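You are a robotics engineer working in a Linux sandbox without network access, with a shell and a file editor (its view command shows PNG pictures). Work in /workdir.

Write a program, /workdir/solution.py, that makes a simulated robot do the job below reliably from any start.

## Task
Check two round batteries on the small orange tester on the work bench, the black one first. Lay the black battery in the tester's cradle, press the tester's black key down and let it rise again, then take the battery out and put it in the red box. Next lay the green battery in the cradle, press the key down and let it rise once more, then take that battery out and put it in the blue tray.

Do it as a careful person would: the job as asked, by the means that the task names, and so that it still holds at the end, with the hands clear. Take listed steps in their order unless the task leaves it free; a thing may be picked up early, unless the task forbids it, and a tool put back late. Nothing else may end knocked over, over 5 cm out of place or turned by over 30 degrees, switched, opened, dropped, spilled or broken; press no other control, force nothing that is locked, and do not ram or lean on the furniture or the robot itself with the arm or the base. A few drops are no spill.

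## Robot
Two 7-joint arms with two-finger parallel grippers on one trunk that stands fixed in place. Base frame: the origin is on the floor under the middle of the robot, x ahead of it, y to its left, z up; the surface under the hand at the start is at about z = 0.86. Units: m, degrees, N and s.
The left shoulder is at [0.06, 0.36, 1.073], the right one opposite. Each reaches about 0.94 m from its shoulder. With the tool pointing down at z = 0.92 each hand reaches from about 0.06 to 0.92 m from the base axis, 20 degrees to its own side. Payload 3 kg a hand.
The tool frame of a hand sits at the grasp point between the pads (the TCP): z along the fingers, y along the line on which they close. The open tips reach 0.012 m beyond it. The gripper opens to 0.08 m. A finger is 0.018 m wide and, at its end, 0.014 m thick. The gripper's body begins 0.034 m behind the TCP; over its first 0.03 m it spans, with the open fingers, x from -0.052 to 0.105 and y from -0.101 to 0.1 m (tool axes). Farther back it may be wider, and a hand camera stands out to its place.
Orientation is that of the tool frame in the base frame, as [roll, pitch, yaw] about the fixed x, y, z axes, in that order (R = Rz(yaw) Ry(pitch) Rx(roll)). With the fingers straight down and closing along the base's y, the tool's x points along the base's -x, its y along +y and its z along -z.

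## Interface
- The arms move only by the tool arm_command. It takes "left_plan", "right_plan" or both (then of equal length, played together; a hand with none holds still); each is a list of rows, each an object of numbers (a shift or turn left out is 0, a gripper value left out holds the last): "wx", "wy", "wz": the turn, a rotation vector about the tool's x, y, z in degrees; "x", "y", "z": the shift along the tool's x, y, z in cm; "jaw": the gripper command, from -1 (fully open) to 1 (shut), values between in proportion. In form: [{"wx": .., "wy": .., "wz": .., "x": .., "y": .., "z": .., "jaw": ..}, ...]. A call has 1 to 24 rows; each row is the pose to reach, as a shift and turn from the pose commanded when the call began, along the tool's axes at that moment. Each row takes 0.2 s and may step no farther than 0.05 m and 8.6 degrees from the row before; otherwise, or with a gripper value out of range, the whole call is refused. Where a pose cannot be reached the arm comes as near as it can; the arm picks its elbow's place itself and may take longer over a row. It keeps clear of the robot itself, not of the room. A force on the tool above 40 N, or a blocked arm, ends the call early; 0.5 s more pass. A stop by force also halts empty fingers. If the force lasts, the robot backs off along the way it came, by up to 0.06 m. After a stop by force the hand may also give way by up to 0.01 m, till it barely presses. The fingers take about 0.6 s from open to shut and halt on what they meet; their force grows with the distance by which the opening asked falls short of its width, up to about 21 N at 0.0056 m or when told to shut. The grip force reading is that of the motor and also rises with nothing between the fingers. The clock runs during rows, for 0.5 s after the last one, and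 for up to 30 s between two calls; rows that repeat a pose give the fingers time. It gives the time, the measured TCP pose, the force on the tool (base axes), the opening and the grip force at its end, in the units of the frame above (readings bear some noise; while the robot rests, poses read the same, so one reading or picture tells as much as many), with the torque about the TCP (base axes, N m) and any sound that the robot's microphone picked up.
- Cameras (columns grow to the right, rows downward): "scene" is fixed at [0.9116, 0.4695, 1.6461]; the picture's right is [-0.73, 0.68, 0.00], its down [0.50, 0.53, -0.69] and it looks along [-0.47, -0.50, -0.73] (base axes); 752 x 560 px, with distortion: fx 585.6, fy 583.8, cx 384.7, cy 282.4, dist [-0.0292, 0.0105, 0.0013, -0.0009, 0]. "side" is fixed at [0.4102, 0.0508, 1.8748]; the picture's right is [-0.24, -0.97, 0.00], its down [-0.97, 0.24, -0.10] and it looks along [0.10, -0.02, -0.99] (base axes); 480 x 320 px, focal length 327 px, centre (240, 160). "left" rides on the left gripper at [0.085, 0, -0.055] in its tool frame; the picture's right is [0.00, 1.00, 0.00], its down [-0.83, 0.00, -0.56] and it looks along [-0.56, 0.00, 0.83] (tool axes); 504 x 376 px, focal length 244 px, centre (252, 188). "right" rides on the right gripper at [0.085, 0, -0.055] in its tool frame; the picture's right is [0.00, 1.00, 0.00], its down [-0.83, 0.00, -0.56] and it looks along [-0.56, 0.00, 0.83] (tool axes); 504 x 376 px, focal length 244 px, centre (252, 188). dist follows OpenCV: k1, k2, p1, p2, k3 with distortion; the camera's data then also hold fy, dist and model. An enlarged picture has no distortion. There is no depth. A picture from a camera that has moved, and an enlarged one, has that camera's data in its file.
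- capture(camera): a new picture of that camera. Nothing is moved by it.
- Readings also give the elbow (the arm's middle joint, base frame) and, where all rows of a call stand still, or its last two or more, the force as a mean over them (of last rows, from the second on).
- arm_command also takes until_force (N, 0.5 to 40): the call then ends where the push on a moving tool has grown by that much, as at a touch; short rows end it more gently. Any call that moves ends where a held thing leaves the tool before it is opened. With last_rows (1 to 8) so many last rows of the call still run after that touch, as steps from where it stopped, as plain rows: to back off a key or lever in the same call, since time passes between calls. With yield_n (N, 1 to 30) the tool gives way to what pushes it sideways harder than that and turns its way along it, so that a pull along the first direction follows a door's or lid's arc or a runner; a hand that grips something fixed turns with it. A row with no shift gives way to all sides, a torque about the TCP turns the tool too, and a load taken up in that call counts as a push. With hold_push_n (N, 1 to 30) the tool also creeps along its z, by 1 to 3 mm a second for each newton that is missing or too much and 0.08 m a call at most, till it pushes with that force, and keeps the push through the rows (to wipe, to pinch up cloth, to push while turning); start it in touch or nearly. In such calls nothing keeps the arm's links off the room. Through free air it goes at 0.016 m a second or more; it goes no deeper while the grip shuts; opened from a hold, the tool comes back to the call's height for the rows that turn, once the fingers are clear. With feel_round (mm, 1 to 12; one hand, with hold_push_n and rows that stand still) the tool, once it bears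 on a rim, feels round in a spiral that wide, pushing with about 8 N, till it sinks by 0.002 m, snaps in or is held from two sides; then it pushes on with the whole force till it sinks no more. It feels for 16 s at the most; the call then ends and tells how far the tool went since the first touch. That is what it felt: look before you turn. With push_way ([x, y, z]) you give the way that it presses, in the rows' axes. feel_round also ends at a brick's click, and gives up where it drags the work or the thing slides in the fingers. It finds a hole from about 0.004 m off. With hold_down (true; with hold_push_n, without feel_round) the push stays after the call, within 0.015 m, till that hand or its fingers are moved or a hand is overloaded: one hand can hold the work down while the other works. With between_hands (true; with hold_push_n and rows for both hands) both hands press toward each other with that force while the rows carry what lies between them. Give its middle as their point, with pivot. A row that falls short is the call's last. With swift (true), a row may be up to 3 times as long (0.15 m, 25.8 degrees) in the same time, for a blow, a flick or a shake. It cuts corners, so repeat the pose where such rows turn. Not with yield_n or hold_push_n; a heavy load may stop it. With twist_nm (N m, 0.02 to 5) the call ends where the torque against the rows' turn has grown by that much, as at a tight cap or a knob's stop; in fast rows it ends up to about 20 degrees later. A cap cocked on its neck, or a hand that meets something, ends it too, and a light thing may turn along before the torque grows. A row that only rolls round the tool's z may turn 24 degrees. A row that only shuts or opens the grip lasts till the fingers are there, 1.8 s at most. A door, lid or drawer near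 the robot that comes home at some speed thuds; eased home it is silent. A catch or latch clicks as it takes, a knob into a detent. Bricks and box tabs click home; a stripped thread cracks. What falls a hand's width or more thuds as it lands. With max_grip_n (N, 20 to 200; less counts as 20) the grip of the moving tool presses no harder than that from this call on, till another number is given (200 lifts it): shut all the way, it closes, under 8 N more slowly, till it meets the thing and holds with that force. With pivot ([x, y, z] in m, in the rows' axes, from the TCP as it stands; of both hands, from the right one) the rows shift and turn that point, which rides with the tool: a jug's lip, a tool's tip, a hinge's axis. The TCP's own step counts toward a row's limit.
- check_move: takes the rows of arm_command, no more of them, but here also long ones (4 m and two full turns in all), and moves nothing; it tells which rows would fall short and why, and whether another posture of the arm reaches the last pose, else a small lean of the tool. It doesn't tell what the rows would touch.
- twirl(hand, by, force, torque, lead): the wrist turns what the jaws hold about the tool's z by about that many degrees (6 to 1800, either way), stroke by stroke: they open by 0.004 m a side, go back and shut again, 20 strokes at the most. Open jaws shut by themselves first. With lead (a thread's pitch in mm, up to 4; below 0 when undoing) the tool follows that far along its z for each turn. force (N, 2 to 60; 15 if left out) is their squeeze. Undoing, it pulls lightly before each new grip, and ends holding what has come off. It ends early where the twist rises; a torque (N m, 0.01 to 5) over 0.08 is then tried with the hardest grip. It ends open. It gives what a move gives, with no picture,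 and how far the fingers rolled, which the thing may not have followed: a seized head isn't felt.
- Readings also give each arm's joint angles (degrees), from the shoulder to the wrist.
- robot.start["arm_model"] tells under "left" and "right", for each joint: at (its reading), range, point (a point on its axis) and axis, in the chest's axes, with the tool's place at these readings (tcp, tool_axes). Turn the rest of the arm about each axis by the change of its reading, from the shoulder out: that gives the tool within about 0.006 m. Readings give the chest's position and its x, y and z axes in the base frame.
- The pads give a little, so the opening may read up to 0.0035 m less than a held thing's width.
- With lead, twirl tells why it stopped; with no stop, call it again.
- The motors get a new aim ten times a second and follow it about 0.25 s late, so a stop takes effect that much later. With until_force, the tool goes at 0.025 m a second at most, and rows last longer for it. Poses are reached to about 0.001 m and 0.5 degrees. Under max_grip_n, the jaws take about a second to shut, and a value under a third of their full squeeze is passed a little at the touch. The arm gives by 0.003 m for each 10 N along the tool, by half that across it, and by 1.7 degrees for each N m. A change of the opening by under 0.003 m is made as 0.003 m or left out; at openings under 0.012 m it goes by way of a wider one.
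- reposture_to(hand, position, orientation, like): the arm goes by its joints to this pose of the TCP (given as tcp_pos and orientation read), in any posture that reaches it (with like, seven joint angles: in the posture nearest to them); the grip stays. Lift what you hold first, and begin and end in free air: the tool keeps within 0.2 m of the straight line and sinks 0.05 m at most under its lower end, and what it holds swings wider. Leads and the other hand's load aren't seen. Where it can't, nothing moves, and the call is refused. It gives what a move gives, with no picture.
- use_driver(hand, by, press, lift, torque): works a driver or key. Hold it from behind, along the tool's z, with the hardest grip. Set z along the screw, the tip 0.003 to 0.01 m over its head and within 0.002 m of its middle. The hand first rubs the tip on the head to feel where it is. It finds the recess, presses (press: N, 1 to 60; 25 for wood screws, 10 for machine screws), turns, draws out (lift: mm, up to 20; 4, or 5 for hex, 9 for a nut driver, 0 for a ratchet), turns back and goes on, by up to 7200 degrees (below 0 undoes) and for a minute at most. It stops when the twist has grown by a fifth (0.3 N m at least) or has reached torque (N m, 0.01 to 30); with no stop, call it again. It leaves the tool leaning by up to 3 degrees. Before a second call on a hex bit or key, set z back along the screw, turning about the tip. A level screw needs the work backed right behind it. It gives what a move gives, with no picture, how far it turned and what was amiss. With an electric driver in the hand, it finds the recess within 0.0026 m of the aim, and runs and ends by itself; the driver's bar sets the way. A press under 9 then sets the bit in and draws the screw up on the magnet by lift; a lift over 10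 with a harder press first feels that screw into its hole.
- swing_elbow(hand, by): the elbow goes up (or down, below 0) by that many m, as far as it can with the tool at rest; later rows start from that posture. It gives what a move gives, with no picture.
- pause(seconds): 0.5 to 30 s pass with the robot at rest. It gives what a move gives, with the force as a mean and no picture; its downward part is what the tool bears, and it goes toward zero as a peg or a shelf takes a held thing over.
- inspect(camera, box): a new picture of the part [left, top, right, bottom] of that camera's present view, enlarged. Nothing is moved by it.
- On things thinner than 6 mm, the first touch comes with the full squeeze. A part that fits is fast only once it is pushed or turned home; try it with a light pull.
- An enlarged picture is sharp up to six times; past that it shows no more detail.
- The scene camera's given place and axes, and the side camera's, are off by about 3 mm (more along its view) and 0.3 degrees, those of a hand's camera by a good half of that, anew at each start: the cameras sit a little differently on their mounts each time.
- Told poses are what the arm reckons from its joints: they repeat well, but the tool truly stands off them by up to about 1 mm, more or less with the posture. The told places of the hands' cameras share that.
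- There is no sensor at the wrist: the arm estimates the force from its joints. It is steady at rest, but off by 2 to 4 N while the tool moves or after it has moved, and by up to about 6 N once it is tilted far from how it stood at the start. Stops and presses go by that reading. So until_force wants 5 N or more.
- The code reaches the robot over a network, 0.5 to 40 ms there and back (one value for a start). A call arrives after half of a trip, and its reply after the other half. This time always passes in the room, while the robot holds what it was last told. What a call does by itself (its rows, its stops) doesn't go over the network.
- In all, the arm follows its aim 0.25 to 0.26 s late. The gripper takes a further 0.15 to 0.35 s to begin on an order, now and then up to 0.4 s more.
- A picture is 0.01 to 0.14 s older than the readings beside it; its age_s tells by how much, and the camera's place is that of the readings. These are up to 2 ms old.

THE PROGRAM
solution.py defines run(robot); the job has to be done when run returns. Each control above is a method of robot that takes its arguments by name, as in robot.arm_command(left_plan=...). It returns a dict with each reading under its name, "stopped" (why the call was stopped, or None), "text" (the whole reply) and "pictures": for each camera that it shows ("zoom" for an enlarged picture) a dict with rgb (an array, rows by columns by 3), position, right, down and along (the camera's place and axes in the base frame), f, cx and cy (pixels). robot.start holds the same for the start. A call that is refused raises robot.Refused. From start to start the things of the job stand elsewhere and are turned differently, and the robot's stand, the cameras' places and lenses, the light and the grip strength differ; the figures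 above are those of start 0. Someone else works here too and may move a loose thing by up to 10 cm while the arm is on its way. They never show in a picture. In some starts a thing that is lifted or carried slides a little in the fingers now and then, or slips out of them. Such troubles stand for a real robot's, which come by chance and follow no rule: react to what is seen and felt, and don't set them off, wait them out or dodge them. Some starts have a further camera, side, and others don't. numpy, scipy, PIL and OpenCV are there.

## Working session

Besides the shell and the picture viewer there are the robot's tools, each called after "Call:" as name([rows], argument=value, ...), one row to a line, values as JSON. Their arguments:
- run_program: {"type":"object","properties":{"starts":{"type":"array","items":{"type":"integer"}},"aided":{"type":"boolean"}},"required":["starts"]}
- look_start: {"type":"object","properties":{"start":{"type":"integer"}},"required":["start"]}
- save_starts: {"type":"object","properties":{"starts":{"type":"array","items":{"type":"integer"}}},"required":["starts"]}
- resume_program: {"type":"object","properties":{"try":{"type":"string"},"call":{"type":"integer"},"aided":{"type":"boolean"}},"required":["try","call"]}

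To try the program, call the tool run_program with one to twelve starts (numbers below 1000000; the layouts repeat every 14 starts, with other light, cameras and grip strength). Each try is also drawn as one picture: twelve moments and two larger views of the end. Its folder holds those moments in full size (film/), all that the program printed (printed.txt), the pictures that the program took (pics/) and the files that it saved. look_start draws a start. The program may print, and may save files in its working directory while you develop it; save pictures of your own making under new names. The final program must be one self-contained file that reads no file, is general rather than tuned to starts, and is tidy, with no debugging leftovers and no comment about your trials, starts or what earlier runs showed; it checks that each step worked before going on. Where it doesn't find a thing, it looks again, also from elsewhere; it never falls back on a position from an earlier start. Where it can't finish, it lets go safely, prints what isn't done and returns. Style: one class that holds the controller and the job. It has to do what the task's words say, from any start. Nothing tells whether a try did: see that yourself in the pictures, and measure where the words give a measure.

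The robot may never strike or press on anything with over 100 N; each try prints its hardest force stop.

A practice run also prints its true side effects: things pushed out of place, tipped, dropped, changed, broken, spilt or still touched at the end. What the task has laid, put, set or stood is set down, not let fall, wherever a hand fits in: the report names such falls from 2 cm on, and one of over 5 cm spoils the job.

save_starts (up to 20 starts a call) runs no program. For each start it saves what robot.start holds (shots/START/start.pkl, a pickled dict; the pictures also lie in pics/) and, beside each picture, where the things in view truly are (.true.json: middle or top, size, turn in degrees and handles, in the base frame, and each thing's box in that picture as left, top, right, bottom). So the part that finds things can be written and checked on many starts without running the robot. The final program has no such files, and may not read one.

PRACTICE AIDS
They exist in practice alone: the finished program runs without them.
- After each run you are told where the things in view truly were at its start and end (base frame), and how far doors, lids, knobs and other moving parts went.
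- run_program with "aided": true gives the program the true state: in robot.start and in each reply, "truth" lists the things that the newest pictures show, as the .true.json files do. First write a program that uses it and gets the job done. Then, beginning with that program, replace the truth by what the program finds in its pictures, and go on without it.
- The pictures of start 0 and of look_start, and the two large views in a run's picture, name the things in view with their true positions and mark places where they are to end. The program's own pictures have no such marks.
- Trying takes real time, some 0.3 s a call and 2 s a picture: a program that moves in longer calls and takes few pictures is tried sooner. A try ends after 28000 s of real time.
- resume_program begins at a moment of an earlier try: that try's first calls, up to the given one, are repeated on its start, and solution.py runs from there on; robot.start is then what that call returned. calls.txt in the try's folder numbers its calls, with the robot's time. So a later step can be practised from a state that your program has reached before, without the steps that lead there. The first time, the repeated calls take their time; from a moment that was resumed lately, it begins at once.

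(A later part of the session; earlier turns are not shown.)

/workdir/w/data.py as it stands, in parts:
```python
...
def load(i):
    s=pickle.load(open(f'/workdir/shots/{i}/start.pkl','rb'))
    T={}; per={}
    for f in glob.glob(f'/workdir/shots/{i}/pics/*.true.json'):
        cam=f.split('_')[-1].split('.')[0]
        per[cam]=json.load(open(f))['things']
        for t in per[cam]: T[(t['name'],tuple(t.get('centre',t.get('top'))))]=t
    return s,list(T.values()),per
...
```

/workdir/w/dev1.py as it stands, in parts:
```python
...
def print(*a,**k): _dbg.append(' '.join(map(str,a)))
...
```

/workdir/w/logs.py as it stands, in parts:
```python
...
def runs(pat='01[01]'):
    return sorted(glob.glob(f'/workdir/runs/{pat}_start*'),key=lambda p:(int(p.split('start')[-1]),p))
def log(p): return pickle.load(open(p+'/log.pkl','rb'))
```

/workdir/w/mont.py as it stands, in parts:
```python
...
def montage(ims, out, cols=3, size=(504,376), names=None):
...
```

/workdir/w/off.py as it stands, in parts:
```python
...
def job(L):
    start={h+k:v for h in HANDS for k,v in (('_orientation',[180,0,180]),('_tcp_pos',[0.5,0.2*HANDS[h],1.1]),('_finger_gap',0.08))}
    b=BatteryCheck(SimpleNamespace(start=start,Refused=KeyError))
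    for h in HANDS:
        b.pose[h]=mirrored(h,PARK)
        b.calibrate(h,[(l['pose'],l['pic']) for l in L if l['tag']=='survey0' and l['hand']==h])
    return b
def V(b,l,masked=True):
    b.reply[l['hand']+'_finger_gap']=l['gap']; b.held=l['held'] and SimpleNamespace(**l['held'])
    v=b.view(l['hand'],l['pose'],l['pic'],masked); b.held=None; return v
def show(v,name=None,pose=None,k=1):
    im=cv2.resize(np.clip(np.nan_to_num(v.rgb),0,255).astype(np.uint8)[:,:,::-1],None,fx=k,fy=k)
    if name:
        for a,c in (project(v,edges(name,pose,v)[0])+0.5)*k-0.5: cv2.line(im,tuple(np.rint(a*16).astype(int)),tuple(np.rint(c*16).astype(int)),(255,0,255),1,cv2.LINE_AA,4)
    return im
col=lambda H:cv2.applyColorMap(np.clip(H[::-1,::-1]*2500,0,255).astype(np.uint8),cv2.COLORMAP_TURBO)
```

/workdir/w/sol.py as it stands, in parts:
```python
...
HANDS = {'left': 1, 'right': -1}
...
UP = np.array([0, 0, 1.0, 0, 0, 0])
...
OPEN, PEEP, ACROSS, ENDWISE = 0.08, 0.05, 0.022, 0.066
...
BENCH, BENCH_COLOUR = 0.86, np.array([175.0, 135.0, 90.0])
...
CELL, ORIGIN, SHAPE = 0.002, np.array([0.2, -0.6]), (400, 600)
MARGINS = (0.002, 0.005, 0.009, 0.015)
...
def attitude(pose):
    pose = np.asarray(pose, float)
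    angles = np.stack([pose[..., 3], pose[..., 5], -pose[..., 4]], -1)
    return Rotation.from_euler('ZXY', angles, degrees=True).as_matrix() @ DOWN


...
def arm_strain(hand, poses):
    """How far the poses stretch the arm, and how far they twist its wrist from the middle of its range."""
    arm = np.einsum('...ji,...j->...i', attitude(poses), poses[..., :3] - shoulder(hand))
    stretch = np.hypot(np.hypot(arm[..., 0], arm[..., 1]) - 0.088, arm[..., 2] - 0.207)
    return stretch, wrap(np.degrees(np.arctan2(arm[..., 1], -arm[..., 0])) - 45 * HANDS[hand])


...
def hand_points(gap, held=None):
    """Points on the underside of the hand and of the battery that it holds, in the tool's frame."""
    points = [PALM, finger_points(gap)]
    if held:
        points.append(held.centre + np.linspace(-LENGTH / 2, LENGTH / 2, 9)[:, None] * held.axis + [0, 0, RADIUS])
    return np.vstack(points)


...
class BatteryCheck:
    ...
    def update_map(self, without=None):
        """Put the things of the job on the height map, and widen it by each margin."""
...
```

```bash
cd /workdir; sed -n 420,1100p w/sol.py
```

```text
        self.reply = robot.start
        self.setbacks = (RuntimeError, robot.Refused)
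        self.pose = {hand: np.zeros(6) for hand in HANDS}
        self.pose = {hand: wound(hand, self.measured(hand)) for hand in HANDS}
        self.gap = {hand: OPEN for hand in HANDS}
        self.held = None
        self.mount, self.gain = {}, {}
        self.shifts = itertools.cycle(LOOKOUT_SHIFTS)
        self.things = {}
        self.unsorted = list(SORTING)
        self.clutter, self.tops = None, {}

    # ---------------------------------------------------------------------------------------------- steps
    def run(self):
        steps = [('find the things', self.survey)]
        for colour, container in SORTING.items():
            steps += [(f'lay the {colour} battery in the cradle', self.bring, colour, 'tester'),
                      (f'press the key for the {colour} battery', self.test, colour),
                      (f'put the {colour} battery in the {container}', self.sort, colour)]
        try:
            while steps:
                self.persist(*steps[0][1:])
                steps.pop(0)
            print('Both batteries are checked and put away.')
        except self.setbacks as setback:
            print(f'Stopped because {setback}. Not done:', '; '.join(step[0] for step in steps))
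        finally:
            self.withdraw()

    def persist(self, step, *arguments, attempts=5):
        """Do a step; after a setback, get clear, look over the whole bench anew and try again."""
        for attempt in range(attempts):
            try:
                if attempt and step != self.survey:
                    self.get_clear()
                    self.survey()
                return step(*arguments)
            except self.setbacks as setback:
                if attempt == attempts - 1:
                    raise
                print(f'Looking again because {setback}.')

    def bring(self, colour, goal):
        for _ in range(3):
            if not self.held and self.lies_in(colour, goal):
                return
            if not self.held:
                self.pick(colour, goal)
            self.put()
        if not self.lies_in(colour, goal):
            raise RuntimeError(f'{title(colour)} does not lie in {title(goal)}')

    def test(self, colour):
        """Press the key; if the display shows no reading, seat the battery anew and press once more."""
        self.bring(colour, 'tester')
        if not self.press_key():
            self.pick(colour, 'tester')
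            self.bring(colour, 'tester')
            self.press_key()

    def sort(self, colour):
        self.bring(colour, SORTING[colour])
        self.unsorted.remove(colour)

    def pick(self, colour, goal):
        grasp = self.plan(colour, goal)
        self.take_turn(grasp.hand)
        self.measure_battery(colour, grasp.hand, [self.aside(grasp.hand, grasp.pose), grasp.pose + 0.05 * UP])
        grasp = self.plan(colour, goal)
        hand = grasp.hand
        self.take_turn(hand)
        self.hover(hand, grasp.pose + 0.04 * UP, grasp.gap)
        self.approach(hand, grasp.pose)
        touch = self.touch_down(hand, grasp.pose[2])
        if grasp.lift:
            self.creep(hand, touch + grasp.lift)
        self.set_gap(hand, 0.0)
        self.held = grasp
        self.check_grip()
        self.rise(hand, 0.03)
        self.check_grip()

    def put(self):
        held, hand = self.held, self.held.hand
        pose = self.release_pose()
        for _ in range(3):
            self.hover(hand, pose + (0.035 if held.goal == 'tester' else 0.05) * UP)
            self.check_grip()
            self.measure_held()
            if held.goal != 'bench':
                self.measure_thing(held.goal, hand)
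            earlier, pose = pose, self.release_pose()
            if np.linalg.norm(pose[:2] - earlier[:2]) < 0.02 and abs(wrap(pose[3] - earlier[3])) < 20:
                break
        self.hover(hand, pose + 0.025 * UP)
        self.approach(hand, pose)
        self.check_grip()
        self.creep(hand, pose[2] + 0.0005)
        self.things[held.colour] = self.held_pose()
        self.held = None
        self.set_gap(hand, held.gap)
        self.rise(hand, 0.03)
        self.measure_battery(held.colour, hand, [pose + 0.05 * UP, self.aside(hand, pose)])

    def press_key(self):
        """Press the key till it clicks and let it rise; tell whether the display showed a reading in between."""
        hand, pose = self.key_pose(HANDS)
        self.take_turn(hand)
        self.hover(hand, pose + 0.035 * UP, 0.0)
        self.measure_thing('tester', hand)
        hand, pose = self.key_pose([hand])
        self.hover(hand, pose + 0.025 * UP)
        self.approach(hand, pose)
        idle = self.read_display(hand)
        for depth in np.arange(0.008, 0.025, 0.004):
            self.creep(hand, pose[2] - depth)
            clicked = 'click' in str(self.reply.get('heard'))
            if clicked or self.reply[hand + '_ft_force'][2] > 28:
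                break
        pressed = self.read_display(hand)
        self.creep(hand, pose[2] + 0.009)
        released = self.read_display(hand)
        self.rise(hand, 0.025)
        reading = likeness(idle, pressed) < 0.93
        if not (clicked or reading):
            raise RuntimeError('the key did not go down')
        if reading and likeness(released, pressed) > likeness(released, idle):
            raise RuntimeError('the key did not rise')
        return reading

    def withdraw(self):
        """Set down whatever is still held, and take both hands away."""
        self.get_clear()
        if self.held:
            with contextlib.suppress(*self.setbacks):
                self.held.goal = 'bench'
                self.put()
        if self.held:
            hand, gap = self.held.hand, self.held.gap
            with contextlib.suppress(*self.setbacks):
                self.follow(hand, [self.at_height(hand, BENCH + TIP)], step=0.01, until_force=6)
            self.held = None
            with contextlib.suppress(*self.setbacks):
                self.set_gap(hand, gap)
            self.get_clear()
        for hand in HANDS:
            with contextlib.suppress(*self.setbacks):
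                self.park(hand)

    # ---------------------------------------------------------------------------------------------- checks
    def lies_in(self, colour, goal):
        battery, thing = self.things[colour], self.things[goal]
        if goal == 'tester':
            miss = battery[:3] - on_thing(thing, CRADLE, SEAT_HEIGHT + RADIUS)
            return (np.linalg.norm(miss[:2]) < 0.006 and abs(miss[2]) < 0.003
                    and abs(battery[4]) < 5 and abs(wrap(2 * (battery[3] - thing[3]))) < 20)
        kind = CONTAINERS[goal]
        return within(thing, kind.size, battery) and battery[2] < BENCH + kind.floor + RADIUS + 0.005

    def gripping(self):
        width = LENGTH if self.held.gap == ENDWISE else 2 * RADIUS
        return abs(self.reply[self.held.hand + '_finger_gap'] - width) < 0.005

    def check_grip(self):
        if not self.gripping():
            raise RuntimeError(f'{title(self.held.colour)} is not in the fingers')

    # ---------------------------------------------------------------------------------------------- looking
    def calibrate(self, hand, shots):
        """Find where the camera sits from the open pads, and its colour cast from the bench."""
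        pads = [camera(picture, MOUNT, CAMERA_AXES) for _, picture in shots]
        self.mount[hand] = MOUNT + fit('pads', np.zeros(3), [0.002] * 3, pads, (0.006, 0.003, 0.0012))[0]
        self.gain[hand] = 1.0
        bench = lattice((0.35, 0.7), (-0.4, 0.4), (BENCH, BENCH))
        views = [self.view(hand, *shot) for shot in shots]
        colours = np.concatenate([sample(view.rgb, project(view, bench))[steepness(view, bench) > 0.4] for view in views])
        self.gain[hand] = BENCH_COLOUR / np.nanmedian(colours, 0)

    def view(self, hand, pose, picture, masked=True):
        """A hand camera's picture with its place in the room, and without the fingers and what they hold."""
        frame = attitude(pose)
        view = camera(picture, pose[:3] + frame @ self.mount[hand], frame @ CAMERA_AXES, self.gain[hand])
        if masked:
            inner = self.reply[hand + '_finger_gap'] / 2 - 0.001
            finger = np.vstack([combinations((-0.011, 0.011), (inner, inner + 0.018), (TIP + 0.001,)),
                                combinations((-0.015, 0.015), (inner + 0.008, inner + 0.042), (-0.036,))])
            bodies = [finger, finger * [1, -1, 1]]
            if self.held and self.held.hand == hand:
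                ends = [self.held.centre + side * self.held.axis for side in (-0.022, 0.022)]
                bodies.append(np.vstack([end + 0.009 * combinations(*[(-1, 1)] * 3) for end in ends]))
            for body in bodies:
                corners = project(view, pose[:3] + body @ frame.T).astype(np.int32)
                cv2.fillConvexPoly(view.rgb, cv2.convexHull(corners), (np.nan,) * 3)
        return view

    def shot(self, hand):
        return self.measured(hand), self.robot.capture(camera=hand)['pictures'][hand]

    def close_up(self, hand, point, radius, masked=True):
        pose, whole = self.measured(hand), self.robot.start['pictures'][hand]
        size = np.array(whole['rgb'].shape[1::-1])
        corners = project(self.view(hand, pose, whole, False), point + radius * combinations((-1, 1), (-1, 1), (0,)))
        low = np.clip(corners.min(0), 0, size - 60)
        box = [int(edge) for edge in (*low, *np.clip(corners.max(0), low + 60, size))]
        return self.view(hand, pose, self.robot.inspect(camera=hand, box=box)['pictures']['zoom'], masked)

    def survey(self):
        """Look over the bench with both hands, each time from other places."""
        views, shift = [], next(self.shifts)
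        for hand in HANDS:
            self.take_turn(hand)
            self.park(hand)
            shots = []
            for lookout in LOOKOUTS:
                self.follow(hand, [within_reach(hand, mirrored(hand, lookout + shift))], settle=3)
                shots.append(self.shot(hand))
            if hand not in self.mount:
                self.calibrate(hand, shots)
            views += [self.view(hand, *shot) for shot in shots]
            self.park(hand)
        self.find_things(views)
        self.map_clutter(views)
        self.update_map()

    def find_things(self, views):
        low, high = ORIGIN + 0.05, ORIGIN + CELL * np.array(SHAPE) - 0.05
        things = {name: locate(name, views, [(low, high, BENCH)]) for name in ('tester', *CONTAINERS)}
        tester = things['tester'][:2]
        for colour in self.unsorted:
            if not (self.held and self.held.colour == colour):
                things[colour] = locate(colour, views, [(low, high, BENCH + RADIUS + 0.001),
                                                        (tester - 0.06, tester + 0.06, BENCH + TESTER_HEIGHT + 0.002)])
        self.things = things

    def map_clutter(self, views):
        """Make the height map of all that is not a thing of the job."""
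        heights, cells = relief(views), grid(ORIGIN, SHAPE)
        bench_edge = np.argmax(np.mean(heights == 0, 1) > 0.5)
        heights[:bench_edge + 5] = 0
        for name, size in [('tester', TESTER_SIZE)] + [(name, kind.size) for name, kind in CONTAINERS.items()]:
            heights[within(self.things[name], np.add(size, 0.02), cells)] = 0
        # The far side of a thing is poorly seen, so it counts as no lower than its front.
        for nearer, row in zip(heights, heights[1:]):
            row[:] = np.maximum(row, nearer * (row > 0))
        for name, kind in CONTAINERS.items():
            filled = colour_map(views, kind.colour, ORIGIN, SHAPE, [BENCH + kind.floor + RADIUS]) < 0.3
            inside = within(self.things[name], np.subtract(kind.size, 2 * kind.wall + 0.008), cells)
            heights[inside & filled] = kind.floor + 2 * RADIUS
        for colour in SORTING.keys() & self.things.keys():
            heights[within(self.things[colour], (LENGTH + 0.018, 2 * RADIUS + 0.018), cells)] = 0
        self.clutter = heights

    def measure_battery(self, colour, hand, lookouts):
        battery, views = self.things[colour], []
        for lookout in lookouts:
            self.hover(hand, lookout, PEEP)
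            views.append(self.close_up(hand, battery[:3], 0.05))
        self.things[colour] = locate(colour, views, [(battery[:2] - 0.03, battery[:2] + 0.03, battery[2])])
        self.update_map()

    def measure_thing(self, name, hand):
        """Measure the tester or a container from above it; if it has been moved, the map no longer holds."""
        thing, view = self.things[name], self.view(hand, *self.shot(hand))
        if name == 'tester':
            found, quality = fit(name, thing, (0.004, 0.004, 0.0005, 4, 0), [view])
            TRACE(name, 1, quality, found)
        else:
            found, quality = locate(name, [view], [(thing[:2] - 0.1, thing[:2] + 0.1, BENCH)]), 1.0
        if quality < 0.6 or np.linalg.norm(found[:2] - thing[:2]) > 0.012:
            raise RuntimeError(f'{title(name)} is not where it was')
        self.things[name] = np.r_[found[:2], BENCH, found[3:]]
        self.update_map()

    def held_pose(self):
        pose = self.measured(self.held.hand)
        x, y, z = attitude(pose) @ self.held.axis
        return np.r_[pose[:3] + attitude(pose) @ self.held.centre, np.degrees([np.arctan2(y, x), np.arcsin(z)])]

    def measure_held(self):
        """See how far the battery has slid down or tipped in the fingers."""
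        held, battery = self.held, self.held_pose()
        view = self.close_up(held.hand, battery[:3], 0.03, masked=False)
        fits = [fit(held.colour, battery + [0, 0, -slide, 0, tip], (0.0008, 0.0008, 0.003, 1, 6), [view])
                for slide, tip in ((0, 0), (0.004, -10), (0.004, 10))]
        battery, quality = max(fits, key=lambda result: result[1])
        TRACE('held', 1, quality, battery)
        if quality > 0.45:
            pose = self.measured(held.hand)
            held.centre, held.axis = (battery[:3] - pose[:3]) @ attitude(pose), direction(*battery[3:]) @ attitude(pose)

    def read_display(self, hand):
        """The figures on the tester's display, as seen from straight above."""
        tester = self.things['tester']
        view = self.close_up(hand, on_thing(tester, DISPLAY, TESTER_HEIGHT), 0.03)
        offsets = DISPLAY + 0.00025 * (np.moveaxis(np.indices((65, 201)), 0, -1) - [32, 100])
        points = on_thing(tester, (0, 0), TESTER_HEIGHT) + offsets @ [direction(tester[3]), direction(tester[3] + 90)]
        patch = np.log(np.nan_to_num(sample(view.rgb, project(view, points))[..., 1]) + 30)
        return cv2.GaussianBlur(patch, (0, 0), 2) - cv2.GaussianBlur(patch, (0, 0), 10)

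    # ---------------------------------------------------------------------------------------------- planning
    def update_map(self, without=None):
< truncated lines 302-306 >
...r name, kind in CONTAINERS.items():
            heights[within(self.things[name], np.add(kind.size, 0.002), cells)] = kind.height
            inside = within(self.things[name], np.subtract(kind.size, 2 * kind.wall), cells)
            heights[inside] = np.maximum(self.clutter[inside], kind.floor)
        for colour in SORTING.keys() & self.things.keys() - {self.held.colour if self.held else without}:
            under = within(self.things[colour], (LENGTH, 2 * RADIUS), cells)
            heights[under] = np.maximum(heights[under], self.things[colour][2] + RADIUS - BENCH)
        for margin in MARGINS:
            disc = cv2.getStructuringElement(cv2.MORPH_ELLIPSE, (2 * round(margin / CELL) + 1,) * 2)
            self.tops[margin] = BENCH + cv2.dilate(heights, disc)

    def headroom(self, poses, points, margin):
        """For each pose, how high the points of the hand stay above the map."""
        world = poses[:, None, :3] + points @ attitude(poses).transpose(0, 2, 1)
        cells = np.clip(np.rint((world[..., :2] - ORIGIN) / CELL).astype(int), 0, np.array(SHAPE) - 1)
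        return (world[..., 2] - self.tops[margin][cells[..., 0], cells[..., 1]]).min(1)

    def cost(self, hand, poses, points):
        """How awkward the poses are for the arm and how close to other things; infinite where they can't be had."""
        stretch, twist = arm_strain(hand, poses)
        stretch, twist = np.maximum(stretch, arm_strain(hand, poses + 0.045 * UP)[0]), np.abs(twist)
        cost = (0.1 * np.abs(poses[:, 4]) + 150 * np.maximum(stretch - 0.695, 0)
                + 0.004 * twist + 0.12 * np.maximum(twist - 110, 0) + 0.7 * self.parked(hand))
        cost[(stretch > MAX_STRETCH) | (twist > MAX_TWIST)] = np.inf
        for margin, penalty in zip(MARGINS, (np.inf, 12.0, 3.0, 1.0)):
            live = np.flatnonzero(np.isfinite(cost))
            if len(live):
                cost[live[self.headroom(poses[live], points, margin) < 0]] += penalty
        return cost

    def grasps(self, colour):
        """All ways to take the battery, best first, each with the place that it will have in the fingers."""
        battery, tester = self.things[colour].copy(), self.things['tester']
        seated, floor = self.lies_in(colour, 'tester'), battery[2] - RADIUS
        if seated:
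            battery[2:] = BENCH + SEAT_HEIGHT + RADIUS, tester[3] + 180 * (abs(wrap(battery[3] - tester[3])) > 90), 0
        elif floor < BENCH + 0.002:
            battery[2], battery[4], floor = BENCH + RADIUS, 0, BENCH
        on_tester = within(tester, TESTER_SIZE, battery)
        if on_tester:
            floor = BENCH + WALL_HEIGHT
        ways = [(turn, shift, ACROSS) for turn in (0, 180) for shift in ((0,) if seated else (0, -0.008, 0.008))]
        if not seated:
            ways += [(90, 0, ENDWISE), (-90, 0, ENDWISE)]
        lift, found = 0.0 if on_tester else 0.002, []
        for hand, (turn, shift, gap) in itertools.product(HANDS, ways):
            poses = combinations([0], [0], [0], [battery[3] + turn], np.arange(-28, 29, 4), [0])
            poses[:, 2] = floor + tip_drop(poses[:, 4])
            frames, along = attitude(poses), shift + bite(poses[:, 4])
            depth = (battery[2] - poses[:, 2] - frames[:, 2, 0] * along) / frames[:, 2, 2]
            poses[:, :2] = battery[:2] - frames[:, :2, 0] * along[:, None] - frames[:, :2, 2] * depth[:, None]
            costs = self.cost(hand, poses + 0.003 * UP, hand_points(gap)) + 250 * abs(shift) + 6 * (gap == ENDWISE)
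            costs += 3 * (seated and abs(wrap(battery[3] + turn - tester[3])) > 90)
            found += [SimpleNamespace(colour=colour, hand=hand, pose=pose, gap=gap, lift=lift, cost=cost,
                                      centre=(battery[:3] - pose[:3] - [0, 0, lift]) @ frame,
                                      axis=direction(*battery[3:]) @ frame)
                      for pose, frame, cost in zip(poses, frames, costs) if np.isfinite(cost)]
        return sorted(found, key=lambda grasp: grasp.cost)

    def free_spots(self):
        room = CELL * cv2.distanceTransform((self.tops[MARGINS[0]] < BENCH + 0.004).astype(np.uint8), cv2.DIST_L2, 5)
        spots = combinations(np.arange(0.44, 0.69, 0.02), np.arange(-0.3, 0.31, 0.02))
        cells = np.rint((spots - ORIGIN) / CELL).astype(int)
        merit = np.minimum(room[cells[:, 0], cells[:, 1]], 0.11) - 0.2 * np.linalg.norm(spots - [0.58, 0], axis=1)
        return spots[np.argsort(-merit)[:3]]

    def release(self, held, goal):
        """The best pose in which to let go of the held battery at the goal, with its cost."""
        tester, lifts, pitches, max_slope = self.things['tester'], [0], np.arange(-28, 29, 4), 16
        if goal == 'tester':
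            if held.gap == ENDWISE:
                return None, np.inf
            spots, floor = on_thing(tester, CRADLE)[None, :2], BENCH + SEAT_HEIGHT
            spins, pitches, max_slope = [tester[3] + 180 * (held.axis[0] > 0)], np.arange(-28, 29, 2), 4.5
        elif goal == 'bench':
            spots, floor, spins = self.free_spots(), BENCH, np.arange(0, 360, 15)
        else:
            kind, container = CONTAINERS[goal], self.things[goal]
            count = int((kind.size[0] - 0.06) / 0.014)
            spots = np.array([on_thing(container, (0.007 * k, 0))[:2] for k in range(-count, count + 1)])
            floor, spins, lifts = BENCH + kind.floor, container[3] + np.arange(0, 360, 15), [0, 0.006, 0.013]
        options = combinations(range(len(spots)), lifts, spins, pitches)
        spots, lifts = spots[options[:, 0].astype(int)], options[:, 1]
        poses = np.c_[np.zeros((len(options), 3)), options[:, 2:], np.zeros(len(options))]
        axes, offsets = attitude(poses) @ held.axis, attitude(poses) @ held.centre
        slopes = np.degrees(np.arcsin(np.abs(axes[:, 2])))
        tips_down = (BENCH + WALL_HEIGHT if goal == 'tester' else floor) + tip_drop(poses[:, 4])
        battery_down = floor + RADIUS + LENGTH / 2 * np.abs(axes[:, 2]) - offsets[:, 2]
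        poses[:, :3] = np.c_[spots - offsets[:, :2], np.maximum(tips_down, battery_down) + lifts]
        costs = 0.3 * slopes + 1000 * lifts + 0.003 * np.abs(wrap(poses[:, 3] - held.pose[3]))
        if goal == 'tester':
            costs += 3 * (held.axis[0] > 0)
        elif goal == 'bench':
            costs += 0.05 * np.abs(wrap(np.degrees(np.arctan2(axes[:, 1], axes[:, 0])) - tester[3]))
        else:
            costs += 15 * np.linalg.norm(spots - self.things[goal][:2], axis=1)
        poses, costs = poses[slopes < max_slope], costs[slopes < max_slope]
        if not len(poses):
            return None, np.inf
        costs += self.cost(held.hand, poses + 0.003 * UP, hand_points(held.gap, None if goal == 'tester' else held))
        return poses[costs.argmin()], costs.min()

    def release_pose(self):
        """Where to let go of the held battery: at its goal, or on the bench if it has to be taken anew."""
        for self.held.goal in (self.held.goal, 'bench'):
            pose, cost = self.release(self.held, self.held.goal)
            if np.isfinite(cost):
                return pose
        raise RuntimeError(f'there is no room to set {title(self.held.colour)} down')

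    def plan(self, colour, goal):
        """Choose a grasp from which the battery can go to the goal, or else by way of a free spot on the bench."""
        self.update_map(without=colour)
        grasps, best, lowest = self.grasps(colour), None, np.inf
        for target, detour in ((goal, 0.0), ('bench', 14.0)):
            for grasp in grasps:
                if grasp.cost + detour < lowest:
                    cost = grasp.cost + detour + self.release(grasp, target)[1]
                    if cost < lowest:
                        best, lowest, grasp.goal = grasp, cost, target
        if best is None:
            raise RuntimeError(f'there is no room to grasp {title(colour)}')
        return best

    def key_pose(self, hands):
        """Which of the hands presses the key, and the pose in which its shut fingers touch it."""
        tester = self.things['tester']
        poses = combinations([0], [0], [0], tester[3] + np.array([0, -30, 30]), np.arange(0, 29, 4), [0])
        tips = np.c_[bite(poses[:, 4]), np.zeros(len(poses)), np.full(len(poses), TIP)]
        poses[:, :2] = on_thing(tester, KEY)[:2] - np.einsum('nij,nj->ni', attitude(poses), tips)[:, :2]
        poses[:, 2] = BENCH + KEY_HEIGHT + tip_drop(poses[:, 4])
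        costs = {hand: self.cost(hand, poses - 0.003 * UP, PALM) + 0.03 * np.abs(poses[:, 3] - tester[3])
                 + 3 * self.parked(hand) for hand in hands}
        hand = min(costs, key=lambda hand: costs[hand].min())
        if not np.isfinite(costs[hand].min()):
            raise RuntimeError('there is no room to press the key')
        return hand, poses[costs[hand].argmin()]

    def aside(self, hand, pose):
        """A second, steeper place from which to look at what lies at the pose, on the side that is easier to reach."""
        places = [pose + np.r_[0.055 * direction(pose[3] + turn)[:2], 0.06, 0, 0, 0] for turn in (55, -55)]
        return within_reach(hand, min(places, key=lambda place: arm_strain(hand, place)[0]))

    # ---------------------------------------------------------------------------------------------- moving
    def measured(self, hand):
        matrix = Rotation.from_euler('xyz', self.reply[hand + '_orientation'], degrees=True).as_matrix()
        spin, roll, lean = Rotation.from_matrix(matrix @ DOWN).as_euler('ZXY', degrees=True)
        return np.r_[self.reply[hand + '_tcp_pos'], self.pose[hand][3] + wrap(spin - self.pose[hand][3]), -lean, roll]

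    def at_height(self, hand, z):
        return self.pose[hand] + UP * (z - self.pose[hand][2])

    def follow(self, hand, waypoints, step=0.04, gap=None, settle=0, **options):
        """Move through the waypoints in rows of at most that step, then stand still for so many rows."""
        if gap is not None:
            self.gap[hand] = gap
        poses, previous = [], self.pose[hand]
        for point in waypoints:
            change = point - previous
            count = np.ceil(max(np.linalg.norm(change[:3]) / step, np.linalg.norm(change[3:]) / 7.0) - 1e-6)
            poses += [previous + change * share / count for share in np.arange(1, count + 1)]
            previous = point
        poses += [previous] * settle
        for first in range(0, len(poses), 24):
            start, frame, rows = self.pose[hand], attitude(self.pose[hand]), []
            for pose in poses[first:first + 24]:
                turn = Rotation.from_matrix(frame.T @ attitude(pose)).as_rotvec(degrees=True)
                values = [*(100 * (pose[:3] - start[:3]) @ frame), *turn, 1 - 2 * self.gap[hand] / OPEN]
                rows.append(dict(zip(('x', 'y', 'z', 'wx', 'wy', 'wz', 'jaw'), map(float, values))))
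            self.reply = self.robot.arm_command(**{hand + '_plan': rows}, **options)
            self.pose[hand] = pose
            if self.reply['stopped'] or 'out of reach' in self.reply['text']:
                self.pose[hand] = self.measured(hand)
                raise RuntimeError(f"the {hand} arm stopped ({self.reply['stopped'] or 'out of reach'})")

    def set_gap(self, hand, gap):
        self.follow(hand, [], gap=gap, settle=4)

    def creep(self, hand, z):
        self.follow(hand, [self.at_height(hand, z)], step=0.0015, settle=2)

    def rise(self, hand, by):
        """Go up, gently at first."""
        start = self.pose[hand]
        self.follow(hand, [*(start + UP * height for height in (0.001, 0.002, 0.0035, 0.0055, 0.008, 0.013)),
                           within_reach(hand, start + UP * by)], step=0.012)

    def hover(self, hand, goal, gap=None):
        """Go over everything on the way to the pose, or to as much above it as leaves room round the hand."""
        points, start = hand_points(max(self.gap[hand], gap or 0), self.held), self.pose[hand]
        goal = goal + UP * max(0.0, 0.012 - self.headroom(goal[None], points, MARGINS[-1])[0])
        goal = wound(hand, within_reach(hand, goal))
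        distance, turn = np.linalg.norm((goal - start)[:2]), np.linalg.norm((goal - start)[3:])
        path = np.linspace(start, goal, 5 + 4 * int(max(distance / 0.036, turn / 6.8)))
        # A long way is taken high enough to clear the box, wherever it may have been put meanwhile.
        lowest = BENCH + CONTAINERS['box'].height + 0.024 if distance > 0.07 else BENCH
        for _ in range(2):
            path[1:-1] = [within_reach(hand, pose) for pose in path[1:-1]]
            level = max(lowest, (path[:, 2] + 0.012 - self.headroom(path, points, MARGINS[-1])).max())
            path[:, 2] = np.maximum(np.linspace(start[2], goal[2], len(path)), level)
        self.follow(hand, [*path[::4], goal], gap=gap, settle=3)

    def approach(self, hand, pose):
        """Come straight down, on guard, to just above the pose, and take out what is left of a sideways error."""
        self.follow(hand, [wound(hand, pose + 0.009 * UP)], step=0.01, settle=2, until_force=10)
        for _ in range(3):
            error = pose[:2] - self.measured(hand)[:2]
            if np.linalg.norm(error) < 0.0005:
                break
            self.follow(hand, [self.pose[hand] + np.r_[0.7 * error, 0, 0, 0, 0]], settle=2)

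    def touch_down(self, hand, z):
        """Creep down until the fingers rest on something near that height; return where they do."""
        for depth in (0.002, 0.005):
            self.creep(hand, z - depth)
            if self.measured(hand)[2] - self.pose[hand][2] > 0.001:
                break
        return self.measured(hand)[2]

    def parked(self, hand):
        return np.linalg.norm((self.pose[hand] - mirrored(hand, PARK))[:3]) < 0.02

    def park(self, hand):
        if not self.parked(hand):
            above = within_reach(hand, self.at_height(hand, max(self.pose[hand][2], 1.03)))
            self.follow(hand, [above])
            self.follow(hand, [mirrored(hand, PARK)], gap=None if self.held and self.held.hand == hand else OPEN)

    def take_turn(self, hand):
        for other in HANDS.keys() - {hand}:
            self.park(other)

    def get_clear(self):
        """Lift a low hand off whatever it has met, keeping hold of a battery that is still in its fingers."""
        for hand in HANDS:
            if self.held and self.held.hand == hand and not self.gripping():
                with contextlib.suppress(*self.setbacks):
                    gap, self.held = self.reply[hand + '_finger_gap'], None
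                    self.set_gap(hand, min(OPEN, gap + 0.008))
            with contextlib.suppress(*self.setbacks):
                if self.pose[hand][2] < BENCH + 0.07:
                    self.rise(hand, 0.05)
                if self.reply[hand + '_elbow'][2] < shoulder(hand)[2] + 0.06:
                    self.reply = self.robot.swing_elbow(hand=hand, by=0.25)


def run(robot):
    BatteryCheck(robot).run()
```

```bash
cd /workdir; sed -n 718,730p w/sol.py; cat w/off.py; cat w/t1.py; cat w/logs.py; cat w/dev1.py; cat w/mont.py; ls runs
```

```text
    # ---------------------------------------------------------------------------------------------- planning
    def update_map(self, without=None):
        """Put the things of the job on the height map, and widen it by each margin."""
        heights, cells, tester = self.clutter.copy(), grid(ORIGIN, SHAPE), self.things['tester']
        heights[within(tester, np.add(TESTER_SIZE, 0.002), cells)] = TESTER_HEIGHT
        heights[within(tester, (CRADLE_LENGTH, TESTER_SIZE[1] + 0.002), cells, (CRADLE[0], 0))] = WALL_HEIGHT
        for name, kind in CONTAINERS.items():
            heights[within(self.things[name], np.add(kind.size, 0.002), cells)] = kind.height
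            inside = within(self.things[name], np.subtract(kind.size, 2 * kind.wall), cells)
            heights[inside] = np.maximum(self.clutter[inside], kind.floor)
        for colour in SORTING.keys() & self.things.keys() - {self.held.colour if self.held else without}:
            under = within(self.things[colour], (LENGTH, 2 * RADIUS), cells)
"""offline harness: real vision code on logged pictures"""
import sys,time,pickle,glob,os,warnings
sys.path.insert(0,'/workdir/w')
import sol; from sol import *; from mont import montage
from logs import runs,log
np.set_printoptions(precision=2,suppress=True,linewidth=220)
def true(T,name):
    if name in ('black','green'): t=T[name]; return np.r_[t['centre'], t['yaw'], 0]
    if name=='box': t=T['spent battery box']; return np.r_[t['centre'][:2],0.86,t['yaw'],0]
    if name=='tray': t=T['battery tray']; return np.r_[t['top'][:2],0.86,t['yaw'],0]
    t=T['battery tester cradle']; p=np.r_[t['top'][:2],0.86,t['yaw']+90,0]; p[:3]=on_thing(p,-CRADLE); return p
def err(q,t,sym=False):
    d=q[:3]-t[:3]; return np.r_[1e3*d@direction(t[3]),1e3*d@direction(t[3]+90),1e3*d[2],wrap(2*(q[3]-t[3]))/2 if sym else wrap(q[3]-t[3]),q[4]-t[4]]
def job(L):
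    start={h+k:v for h in HANDS for k,v in (('_orientation',[180,0,180]),('_tcp_pos',[0.5,0.2*HANDS[h],1.1]),('_finger_gap',0.08))}
    b=BatteryCheck(SimpleNamespace(start=start,Refused=KeyError))
    for h in HANDS:
        b.pose[h]=mirrored(h,PARK)
        b.calibrate(h,[(l['pose'],l['pic']) for l in L if l['tag']=='survey0' and l['hand']==h])
    return b
def V(b,l,masked=True):
    b.reply[l['hand']+'_finger_gap']=l['gap']; b.held=l['held'] and SimpleNamespace(**l['held'])
    v=b.view(l['hand'],l['pose'],l['pic'],masked); b.held=None; return v
def show(v,name=None,pose=None,k=1):
    im=cv2.resize(np.clip(np.nan_to_num(v.rgb),0,255).astype(np.uint8)[:,:,::-1],None,fx=k,fy=k)
    if name:
        for a,c in (project(v,edges(name,pose,v)[0])+0.5)*k-0.5: cv2.line(im,tuple(np.rint(a*16).astype(int)),tuple(np.rint(c*16).astype(int)),(255,0,255),1,cv2.LINE_AA,4)
    return im
col=lambda H:cv2.applyColorMap(np.clip(H[::-1,::-1]*2500,0,255).astype(np.uint8),cv2.COLORMAP_TURBO)
from off import *
ims=[]
for p in runs('014'):
    L=log(p); t0=time.time(); b=job(L); S=[V(b,l) for l in L if l['tag']=='survey0' and l['hand']]; T=L[-1]['truth']; t1=time.time()
    sol.TRACE=lambda n,s,q,pose: s*q*q>0.02 and print('  ',n,round(float(s),2),round(q,2),err(pose,true(T,n),n in CONTAINERS))
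    b.find_things(S); t2=time.time(); b.map_clutter(S); b.update_map(); t3=time.time()
    print(p,t1-t0,t2-t1,t3-t2)
    pickle.dump((b.things,b.clutter),open(p+'/map.pkl','wb'))
    for c in SORTING:
        try: g=b.plan(c,'tester'); print(c,g.hand,g.goal,g.pose,g.gap,g.cost)
        except RuntimeError as e: print(e)
    print(b.key_pose(HANDS),time.time()-t3)
    b.update_map()
    ims+=[col(b.tops[0.002]-BENCH)]
montage(ims,'a.png',cols=2,size=(900,600))
import pickle,glob,re,numpy as np,cv2
def runs(pat='01[01]'):
    return sorted(glob.glob(f'/workdir/runs/{pat}_start*'),key=lambda p:(int(p.split('start')[-1]),p))
def log(p): return pickle.load(open(p+'/log.pkl','rb'))

import pickle, traceback, builtins
_dbg=[]
def print(*a,**k): _dbg.append(' '.join(map(str,a)))
class Dev(BatteryCheck):
    def __init__(s, robot):
        super().__init__(robot); s.log=[]; s.tag='start'; s.truth={}; s.learn(robot.start)
    def learn(s, rep):
        for t in rep.get('truth', []):
            n=t['name']
            if n=='rechargeable battery':
                if 'green' not in s.truth:
                    if t['centre'][2]<0.869: s.truth['green']=t
                    continue
                tray=s.truth.get('battery tray')
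                if t['tilt']==0 and t['centre'][2]==0.87 and t['yaw'] in (-177.0,-174.0): s.truth['tray%d'%t['yaw']]=t
                elif t['centre'][2]==0.87 and any(k.startswith('tray-') and abs(v['yaw']-t['yaw'])<3 for k,v in s.truth.items()): pass
                else: s.truth['green']=t
            elif n=='battery': s.truth['black']=t
            elif n=='battery tray':
                if 'top' in t: s.truth[n]=t
            elif n=='soap scrap': pass
            else: s.truth[n]=t
    def true(s, name):
        T=s.truth
        if name in ('black','green'): t=T[name]; return np.r_[t['centre'], t['yaw'], 0]
        if name=='box': t=T['spent battery box']; return np.r_[t['centre'][:2],0.86,t['yaw'],0]
        if name=='tray': t=T['battery tray']; return np.r_[t['top'][:2],0.86,t['yaw'],0]
        t=T['battery tester cradle']; p=np.r_[t['top'][:2],0.86,t['yaw']+90,0]; p[:3]=on_thing(p,-CRADLE); return p
    def view(s, rep, key, hand=None):
        s.learn(rep)
        s.log.append(dict(tag=s.tag, pic=rep['pictures'][key], key=key, hand=hand, truth=dict(s.truth), raw=rep.get('truth'), pose=hand and s.measured(hand), gap=hand and s.reply[hand+'_finger_gap'], time=s.reply['time'], held=s.held, things={k:v.copy() for k,v in s.things.items()}))
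        return rep
    def follow(s,*a,**k):
        try: super().follow(*a,**k)
        finally:
            old={k:v for k,v in s.truth.items()}
            s.learn(s.reply)
            if s.reply.get('heard'): print('   heard', s.reply['heard'], s.reply['time'])
            for k,v in s.truth.items():
                if k in old and 'size' in v and not (s.held and k in('black','green')):
                    a,b=(np.array(t.get('centre',t.get('top'))) for t in (old[k],v))
                    if np.linalg.norm(a-b)>0.006: print('   MOVED',k,a,b,old[k].get('yaw'),v.get('yaw'),'t',s.reply['time'],s.tag,{h:np.round(s.pose[h][:3],2) for h in HANDS})
    def calibrate(s):
        s.tag='calib'
        for hand in HANDS:
            s.view(s.robot.inspect(camera=hand, box=[104,235,400,345]),'zoom',hand)
    def survey(s):
        s.tag='survey%d'%sum(l['tag'].startswith('survey') and l['key']=='scene' for l in s.log)
        s.survey_views()
        s.things={n:s.true(n) for n in ('black','green','box','tray','tester')}
        H=np.zeros(SHAPE,np.float32)
        T=s.truth
        def stamp(c,yaw,size,top):
            r=s.region(np.r_[c,yaw],size); H[r]=np.maximum(H[r],top-0.86)
        for k,t in T.items():
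            if 'foot_top_z' in t and k not in ('black','green','spent battery box','battery tester') and not k.startswith('tray-'):
                if k=='label printer': stamp(np.array(t['centre'])+[0,-0.013,0],t['yaw'],(0.13,0.17),0.923)
                else: stamp(t['centre'],t['yaw'],t['size'],t['foot_top_z'][1])
            if k=='label word dial': stamp(t['centre'],0,(0.03,0.03),0.935)
        s.surveyed=H
        s.contents={n:np.zeros(SHAPE,bool) for n in CONTAINERS}
        for k,t in T.items():
            if k.startswith('tray-'): s.contents['tray']|=s.region(np.r_[t['centre'],t['yaw']],(0.052,0.015))
        s.update_map()
        print('survey done', s.reply['time'], {k:np.round(v,3).tolist() for k,v in s.things.items()})
    def measure_battery(s, colour, views):
        for l in s.log[-2:]: l['tag']='battery_'+colour
        new=s.true(colour)
        print('   battery', colour, s.truth[colour]['centre'], s.truth[colour]['yaw'], s.truth[colour]['tilt'], 't', s.reply['time'])
        moved=np.linalg.norm(new[:2]-s.things[colour][:2])>0.02
        s.things[colour]=new
        if moved: raise RuntimeError('battery moved')
    def inhand(s, colour, hand):
        q=s.measured(hand); F=attitude(q); t=s.truth[colour]
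        return F.T@(np.array(t['centre'])-q[:3]), F.T@direction(t['yaw'])
    def measure_held(s, colour):
        s.note('held', colour, s.held.hand)
        s.held.centre, s.held.axis = s.inhand(colour, s.held.hand)
    def measure_goal(s, hand, goal):
        s.tag='goal_'+goal
        s.view(s.robot.capture(camera=hand),hand,hand)
        if goal=='tester': s.close_up(hand, on_thing(s.things[goal],(0,0),0.03), 0.075)
        s.things[goal]=s.true(goal)
    def note(s, tag, colour, hand):
        s.tag=tag+'_'+colour
        if tag.startswith('key'):
            s.view(s.robot.capture(camera=hand),hand,hand); return
        if tag in ('gripped','held','low'):
            s.view(s.robot.inspect(camera=hand, box=[152,180,352,330]),'zoom',hand)
        c,a=s.inhand(colour,hand); t=s.truth[colour]
        print('  ',tag,colour,hand,'pose',np.round(s.measured(hand),4).tolist(),'in hand mm',np.round(c*1000,1),'plan',np.round(s.held.centre*1000,1),'yaw',round(float(wrap(t['yaw']-s.measured(hand)[3]))),'tilt',t['tilt'],'gap',s.reply[hand+'_finger_gap'],'F',s.reply[hand+'_ft_force'],'t',s.reply['time'])
    def plan(s, colour, goal):
        g,t=super().plan(colour,goal); print('plan',colour,goal,'->',t,g.hand,np.round(g.pose,3).tolist(),g.gap,round(g.cost,1)); return g,t

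def run(robot):
    d=Dev(robot)
    try: d.run()
    except Exception: print(traceback.format_exc()); builtins.print('FAILED',_dbg[-1][-200:])
    open('dbg.txt','w').write('\n'.join(_dbg)+'\n')
    for l in d.log: l['held']=l['held'] and dict(vars(l['held']))
    pickle.dump(d.log,open('log.pkl','wb'))
import pickle,cv2,numpy as np,sys
def montage(ims, out, cols=3, size=(504,376), names=None):
    T=[]
    for i,im in enumerate(ims):
        im=cv2.resize(im,size,interpolation=cv2.INTER_AREA if im.shape[1]>size[0] else cv2.INTER_CUBIC)
        if im.ndim==2: im=cv2.cvtColor(im,cv2.COLOR_GRAY2BGR)
        if names: cv2.putText(im,str(names[i]),(5,18),0,0.6,(255,0,255),2)
        T.append(im)
    while len(T)%cols: T.append(np.zeros_like(T[0]))
    cv2.imwrite(out,np.vstack([np.hstack(T[i:i+cols]) for i in range(0,len(T),cols)]))
if __name__=='__main__':
    L=dict(pickle.load(open(sys.argv[1]+'/log.pkl','rb')))
    names=sys.argv[3:]
    montage([list(L[n]['pictures'].values())[0]['rgb'][:,:,::-1].copy() for n in names],sys.argv[2],names=names)
002_start0
003_start0
004_start0
005_start5
009_start0
009_start1
010_start0
010_start1
010_start2
010_start3
010_start4
010_start5
010_start6
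011_start10
011_start11
011_start12
011_start13
011_start14
011_start15
011_start16
011_start17
011_start18
011_start7
011_start8
011_start9
012_start9
013_start9
014_start29
014_start34
014_start36
014_start40
```

```bash
cd /workdir/w; cat > t2.py <<'EOF'
from off import *
p=runs('014')[0]; print(p)
L=log(p); b=job(L); b.things,b.clutter=pickle.load(open(p+'/map.pkl','rb'))
print(b.things)
T=L[-1]['truth']
for k,t in T.items():
    if 'print' in k or 'label' in k: print(k,t)
b.update_map(without='black')
g=np.array([0.849,-0.013,0.875,46,28,0])
for hand in HANDS: print(hand, arm_strain(hand,g), arm_strain(hand,g+0.045*UP))
pts=hand_points(ACROSS)
for m in MARGINS:
    world=(g+0.003*UP)[:3]+pts@attitude(g).T
    cells=np.rint((world[:,:2]-ORIGIN)/CELL).astype(int)
    h=world[:,2]-b.tops[m][cells[:,0],cells[:,1]]
    print(m,h.min(),(h<0).sum())
    if m==0.002:
        for w,q,hh in zip(world[h<0.002],pts[h<0.002],h[h<0.002]): print(np.round(w,3).tolist(),np.round(q,3).tolist(),round(hh,4))
H=b.tops[0.002]-BENCH
im=col(H); k=6
x0,x1,y0,y1=0.7,1.0,-0.25,0.15
sub=H[int((x0-0.2)/CELL):int((x1-0.2)/CELL),int((y0+0.6)/CELL):int((y1+0.6)/CELL)]
im=cv2.resize(col(sub),None,fx=k,fy=k,interpolation=cv2.INTER_NEAREST)
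for w in world:
    cv2.circle(im,(int((y1-w[1])/CELL*k),int((x1-w[0])/CELL*k)),3,tuple(int(c) for c in col(np.array([[w[2]-BENCH]]))[0,0]),-1)
    cv2.circle(im,(int((y1-w[1])/CELL*k),int((x1-w[0])/CELL*k)),4,(255,255,255),1)
cv2.imwrite('a.png',im)
S=[V(b,l) for l in L if l['tag']=='survey0' and l['hand']]
montage([show(v) for v in S[2:6]+S[9:13]],'b.png',cols=3)
EOF
python t2.py
```

```text
/workdir/runs/014_start29
{'tester': array([  0.75,  -0.01,   0.86, 351.76,   0.  ]), 'box': array([  0.52,  -0.23,   0.86, 147.73,   0.  ]), 'tray': array([ 0.67,  0.15,  0.86, 89.97,  0.  ]), 'black': array([  0.85,  -0.01,   0.87, 225.99,  -0.36]), 'green': array([  0.46,   0.03,   0.87, 197.93,  -0.79])}
print button {'name': 'print button', 'centre': [0.8, -0.218, 0.919], 'handles': [[0.8, -0.218, 0.923]], 'moves': 'slides', 'axis': [0.0, 0.0, -1.0], 'now': -0.0, 'shut_open': [0.0, 0.003]}
label word dial {'name': 'label word dial', 'centre': [0.808, -0.154, 0.927], 'handles': [[0.808, -0.154, 0.935]], 'moves': 'turns', 'axis': [0.0, 0.0, -1.0], 'pivot': [0.808, -0.154, 0.919], 'now': -0.0, 'shut_open': [-60.0, 60.0]}
label printer {'name': 'label printer', 'centre': [0.86, -0.167, 0.889], 'size': [0.155, 0.17, 0.059], 'yaw': -90.0, 'tilt': 0, 'foot_top_z': [0.86, 0.919]}
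label printer lid {'name': 'label printer lid', 'centre': [0.898, -0.18, 0.923], 'handles': [[0.87, -0.18, 0.933]], 'moves': 'turns', 'axis': [0.0, 1.0, 0.0], 'pivot': [0.938, -0.18, 0.921], 'now': -0.0, 'shut_open': [0.0, 105.0]}
label printer cord {'name': 'label printer cord', 'centre': [1.012, -0.118, 0.874], 'corners': [[0.946, -0.18, 0.884], [0.946, -0.18, 0.884], [1.067, -0.09, 0.897], [1.066, -0.089, 0.882]], 'top_z': 0.925}
left (np.float64(0.7594041301580747), np.float64(-124.44273412916783)) (np.float64(0.7593568177160422), np.float64(-123.0344089696864))
right (np.float64(0.6952149743067906), np.float64(16.894738295511388)) (np.float64(0.6933153334733141), np.float64(17.695875085701687))
0.002 -0.015548584791142295 9
[0.907, -0.094, 0.904] [0.004, -0.098, -0.031] 0.0016
[0.902, -0.099, 0.9] [0.011, -0.098, -0.031] -0.007
[0.897, -0.093, 0.9] [0.011, -0.09, -0.031] -0.002
[0.898, -0.104, 0.896] [0.019, -0.098, -0.031] -0.0155
[0.892, -0.098, 0.896] [0.019, -0.09, -0.031] -0.0105
[0.905, -0.103, 0.912] [0.007, -0.103, -0.042] -0.0004
[0.9, -0.108, 0.908] [0.015, -0.103, -0.042] -0.0088
[0.895, -0.103, 0.908] [0.015, -0.095, -0.042] -0.0038
[0.889, -0.097, 0.908] [0.015, -0.087, -0.042] 0.0012
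[0.896, -0.113, 0.905] [0.022, -0.103, -0.042] -0.0122
[0.89, -0.107, 0.905] [0.022, -0.095, -0.042] -0.0072
0.005 -0.015548584791142295 12
0.009 -0.022244621257581865 18
0.015 -0.06032781337595183 36
```

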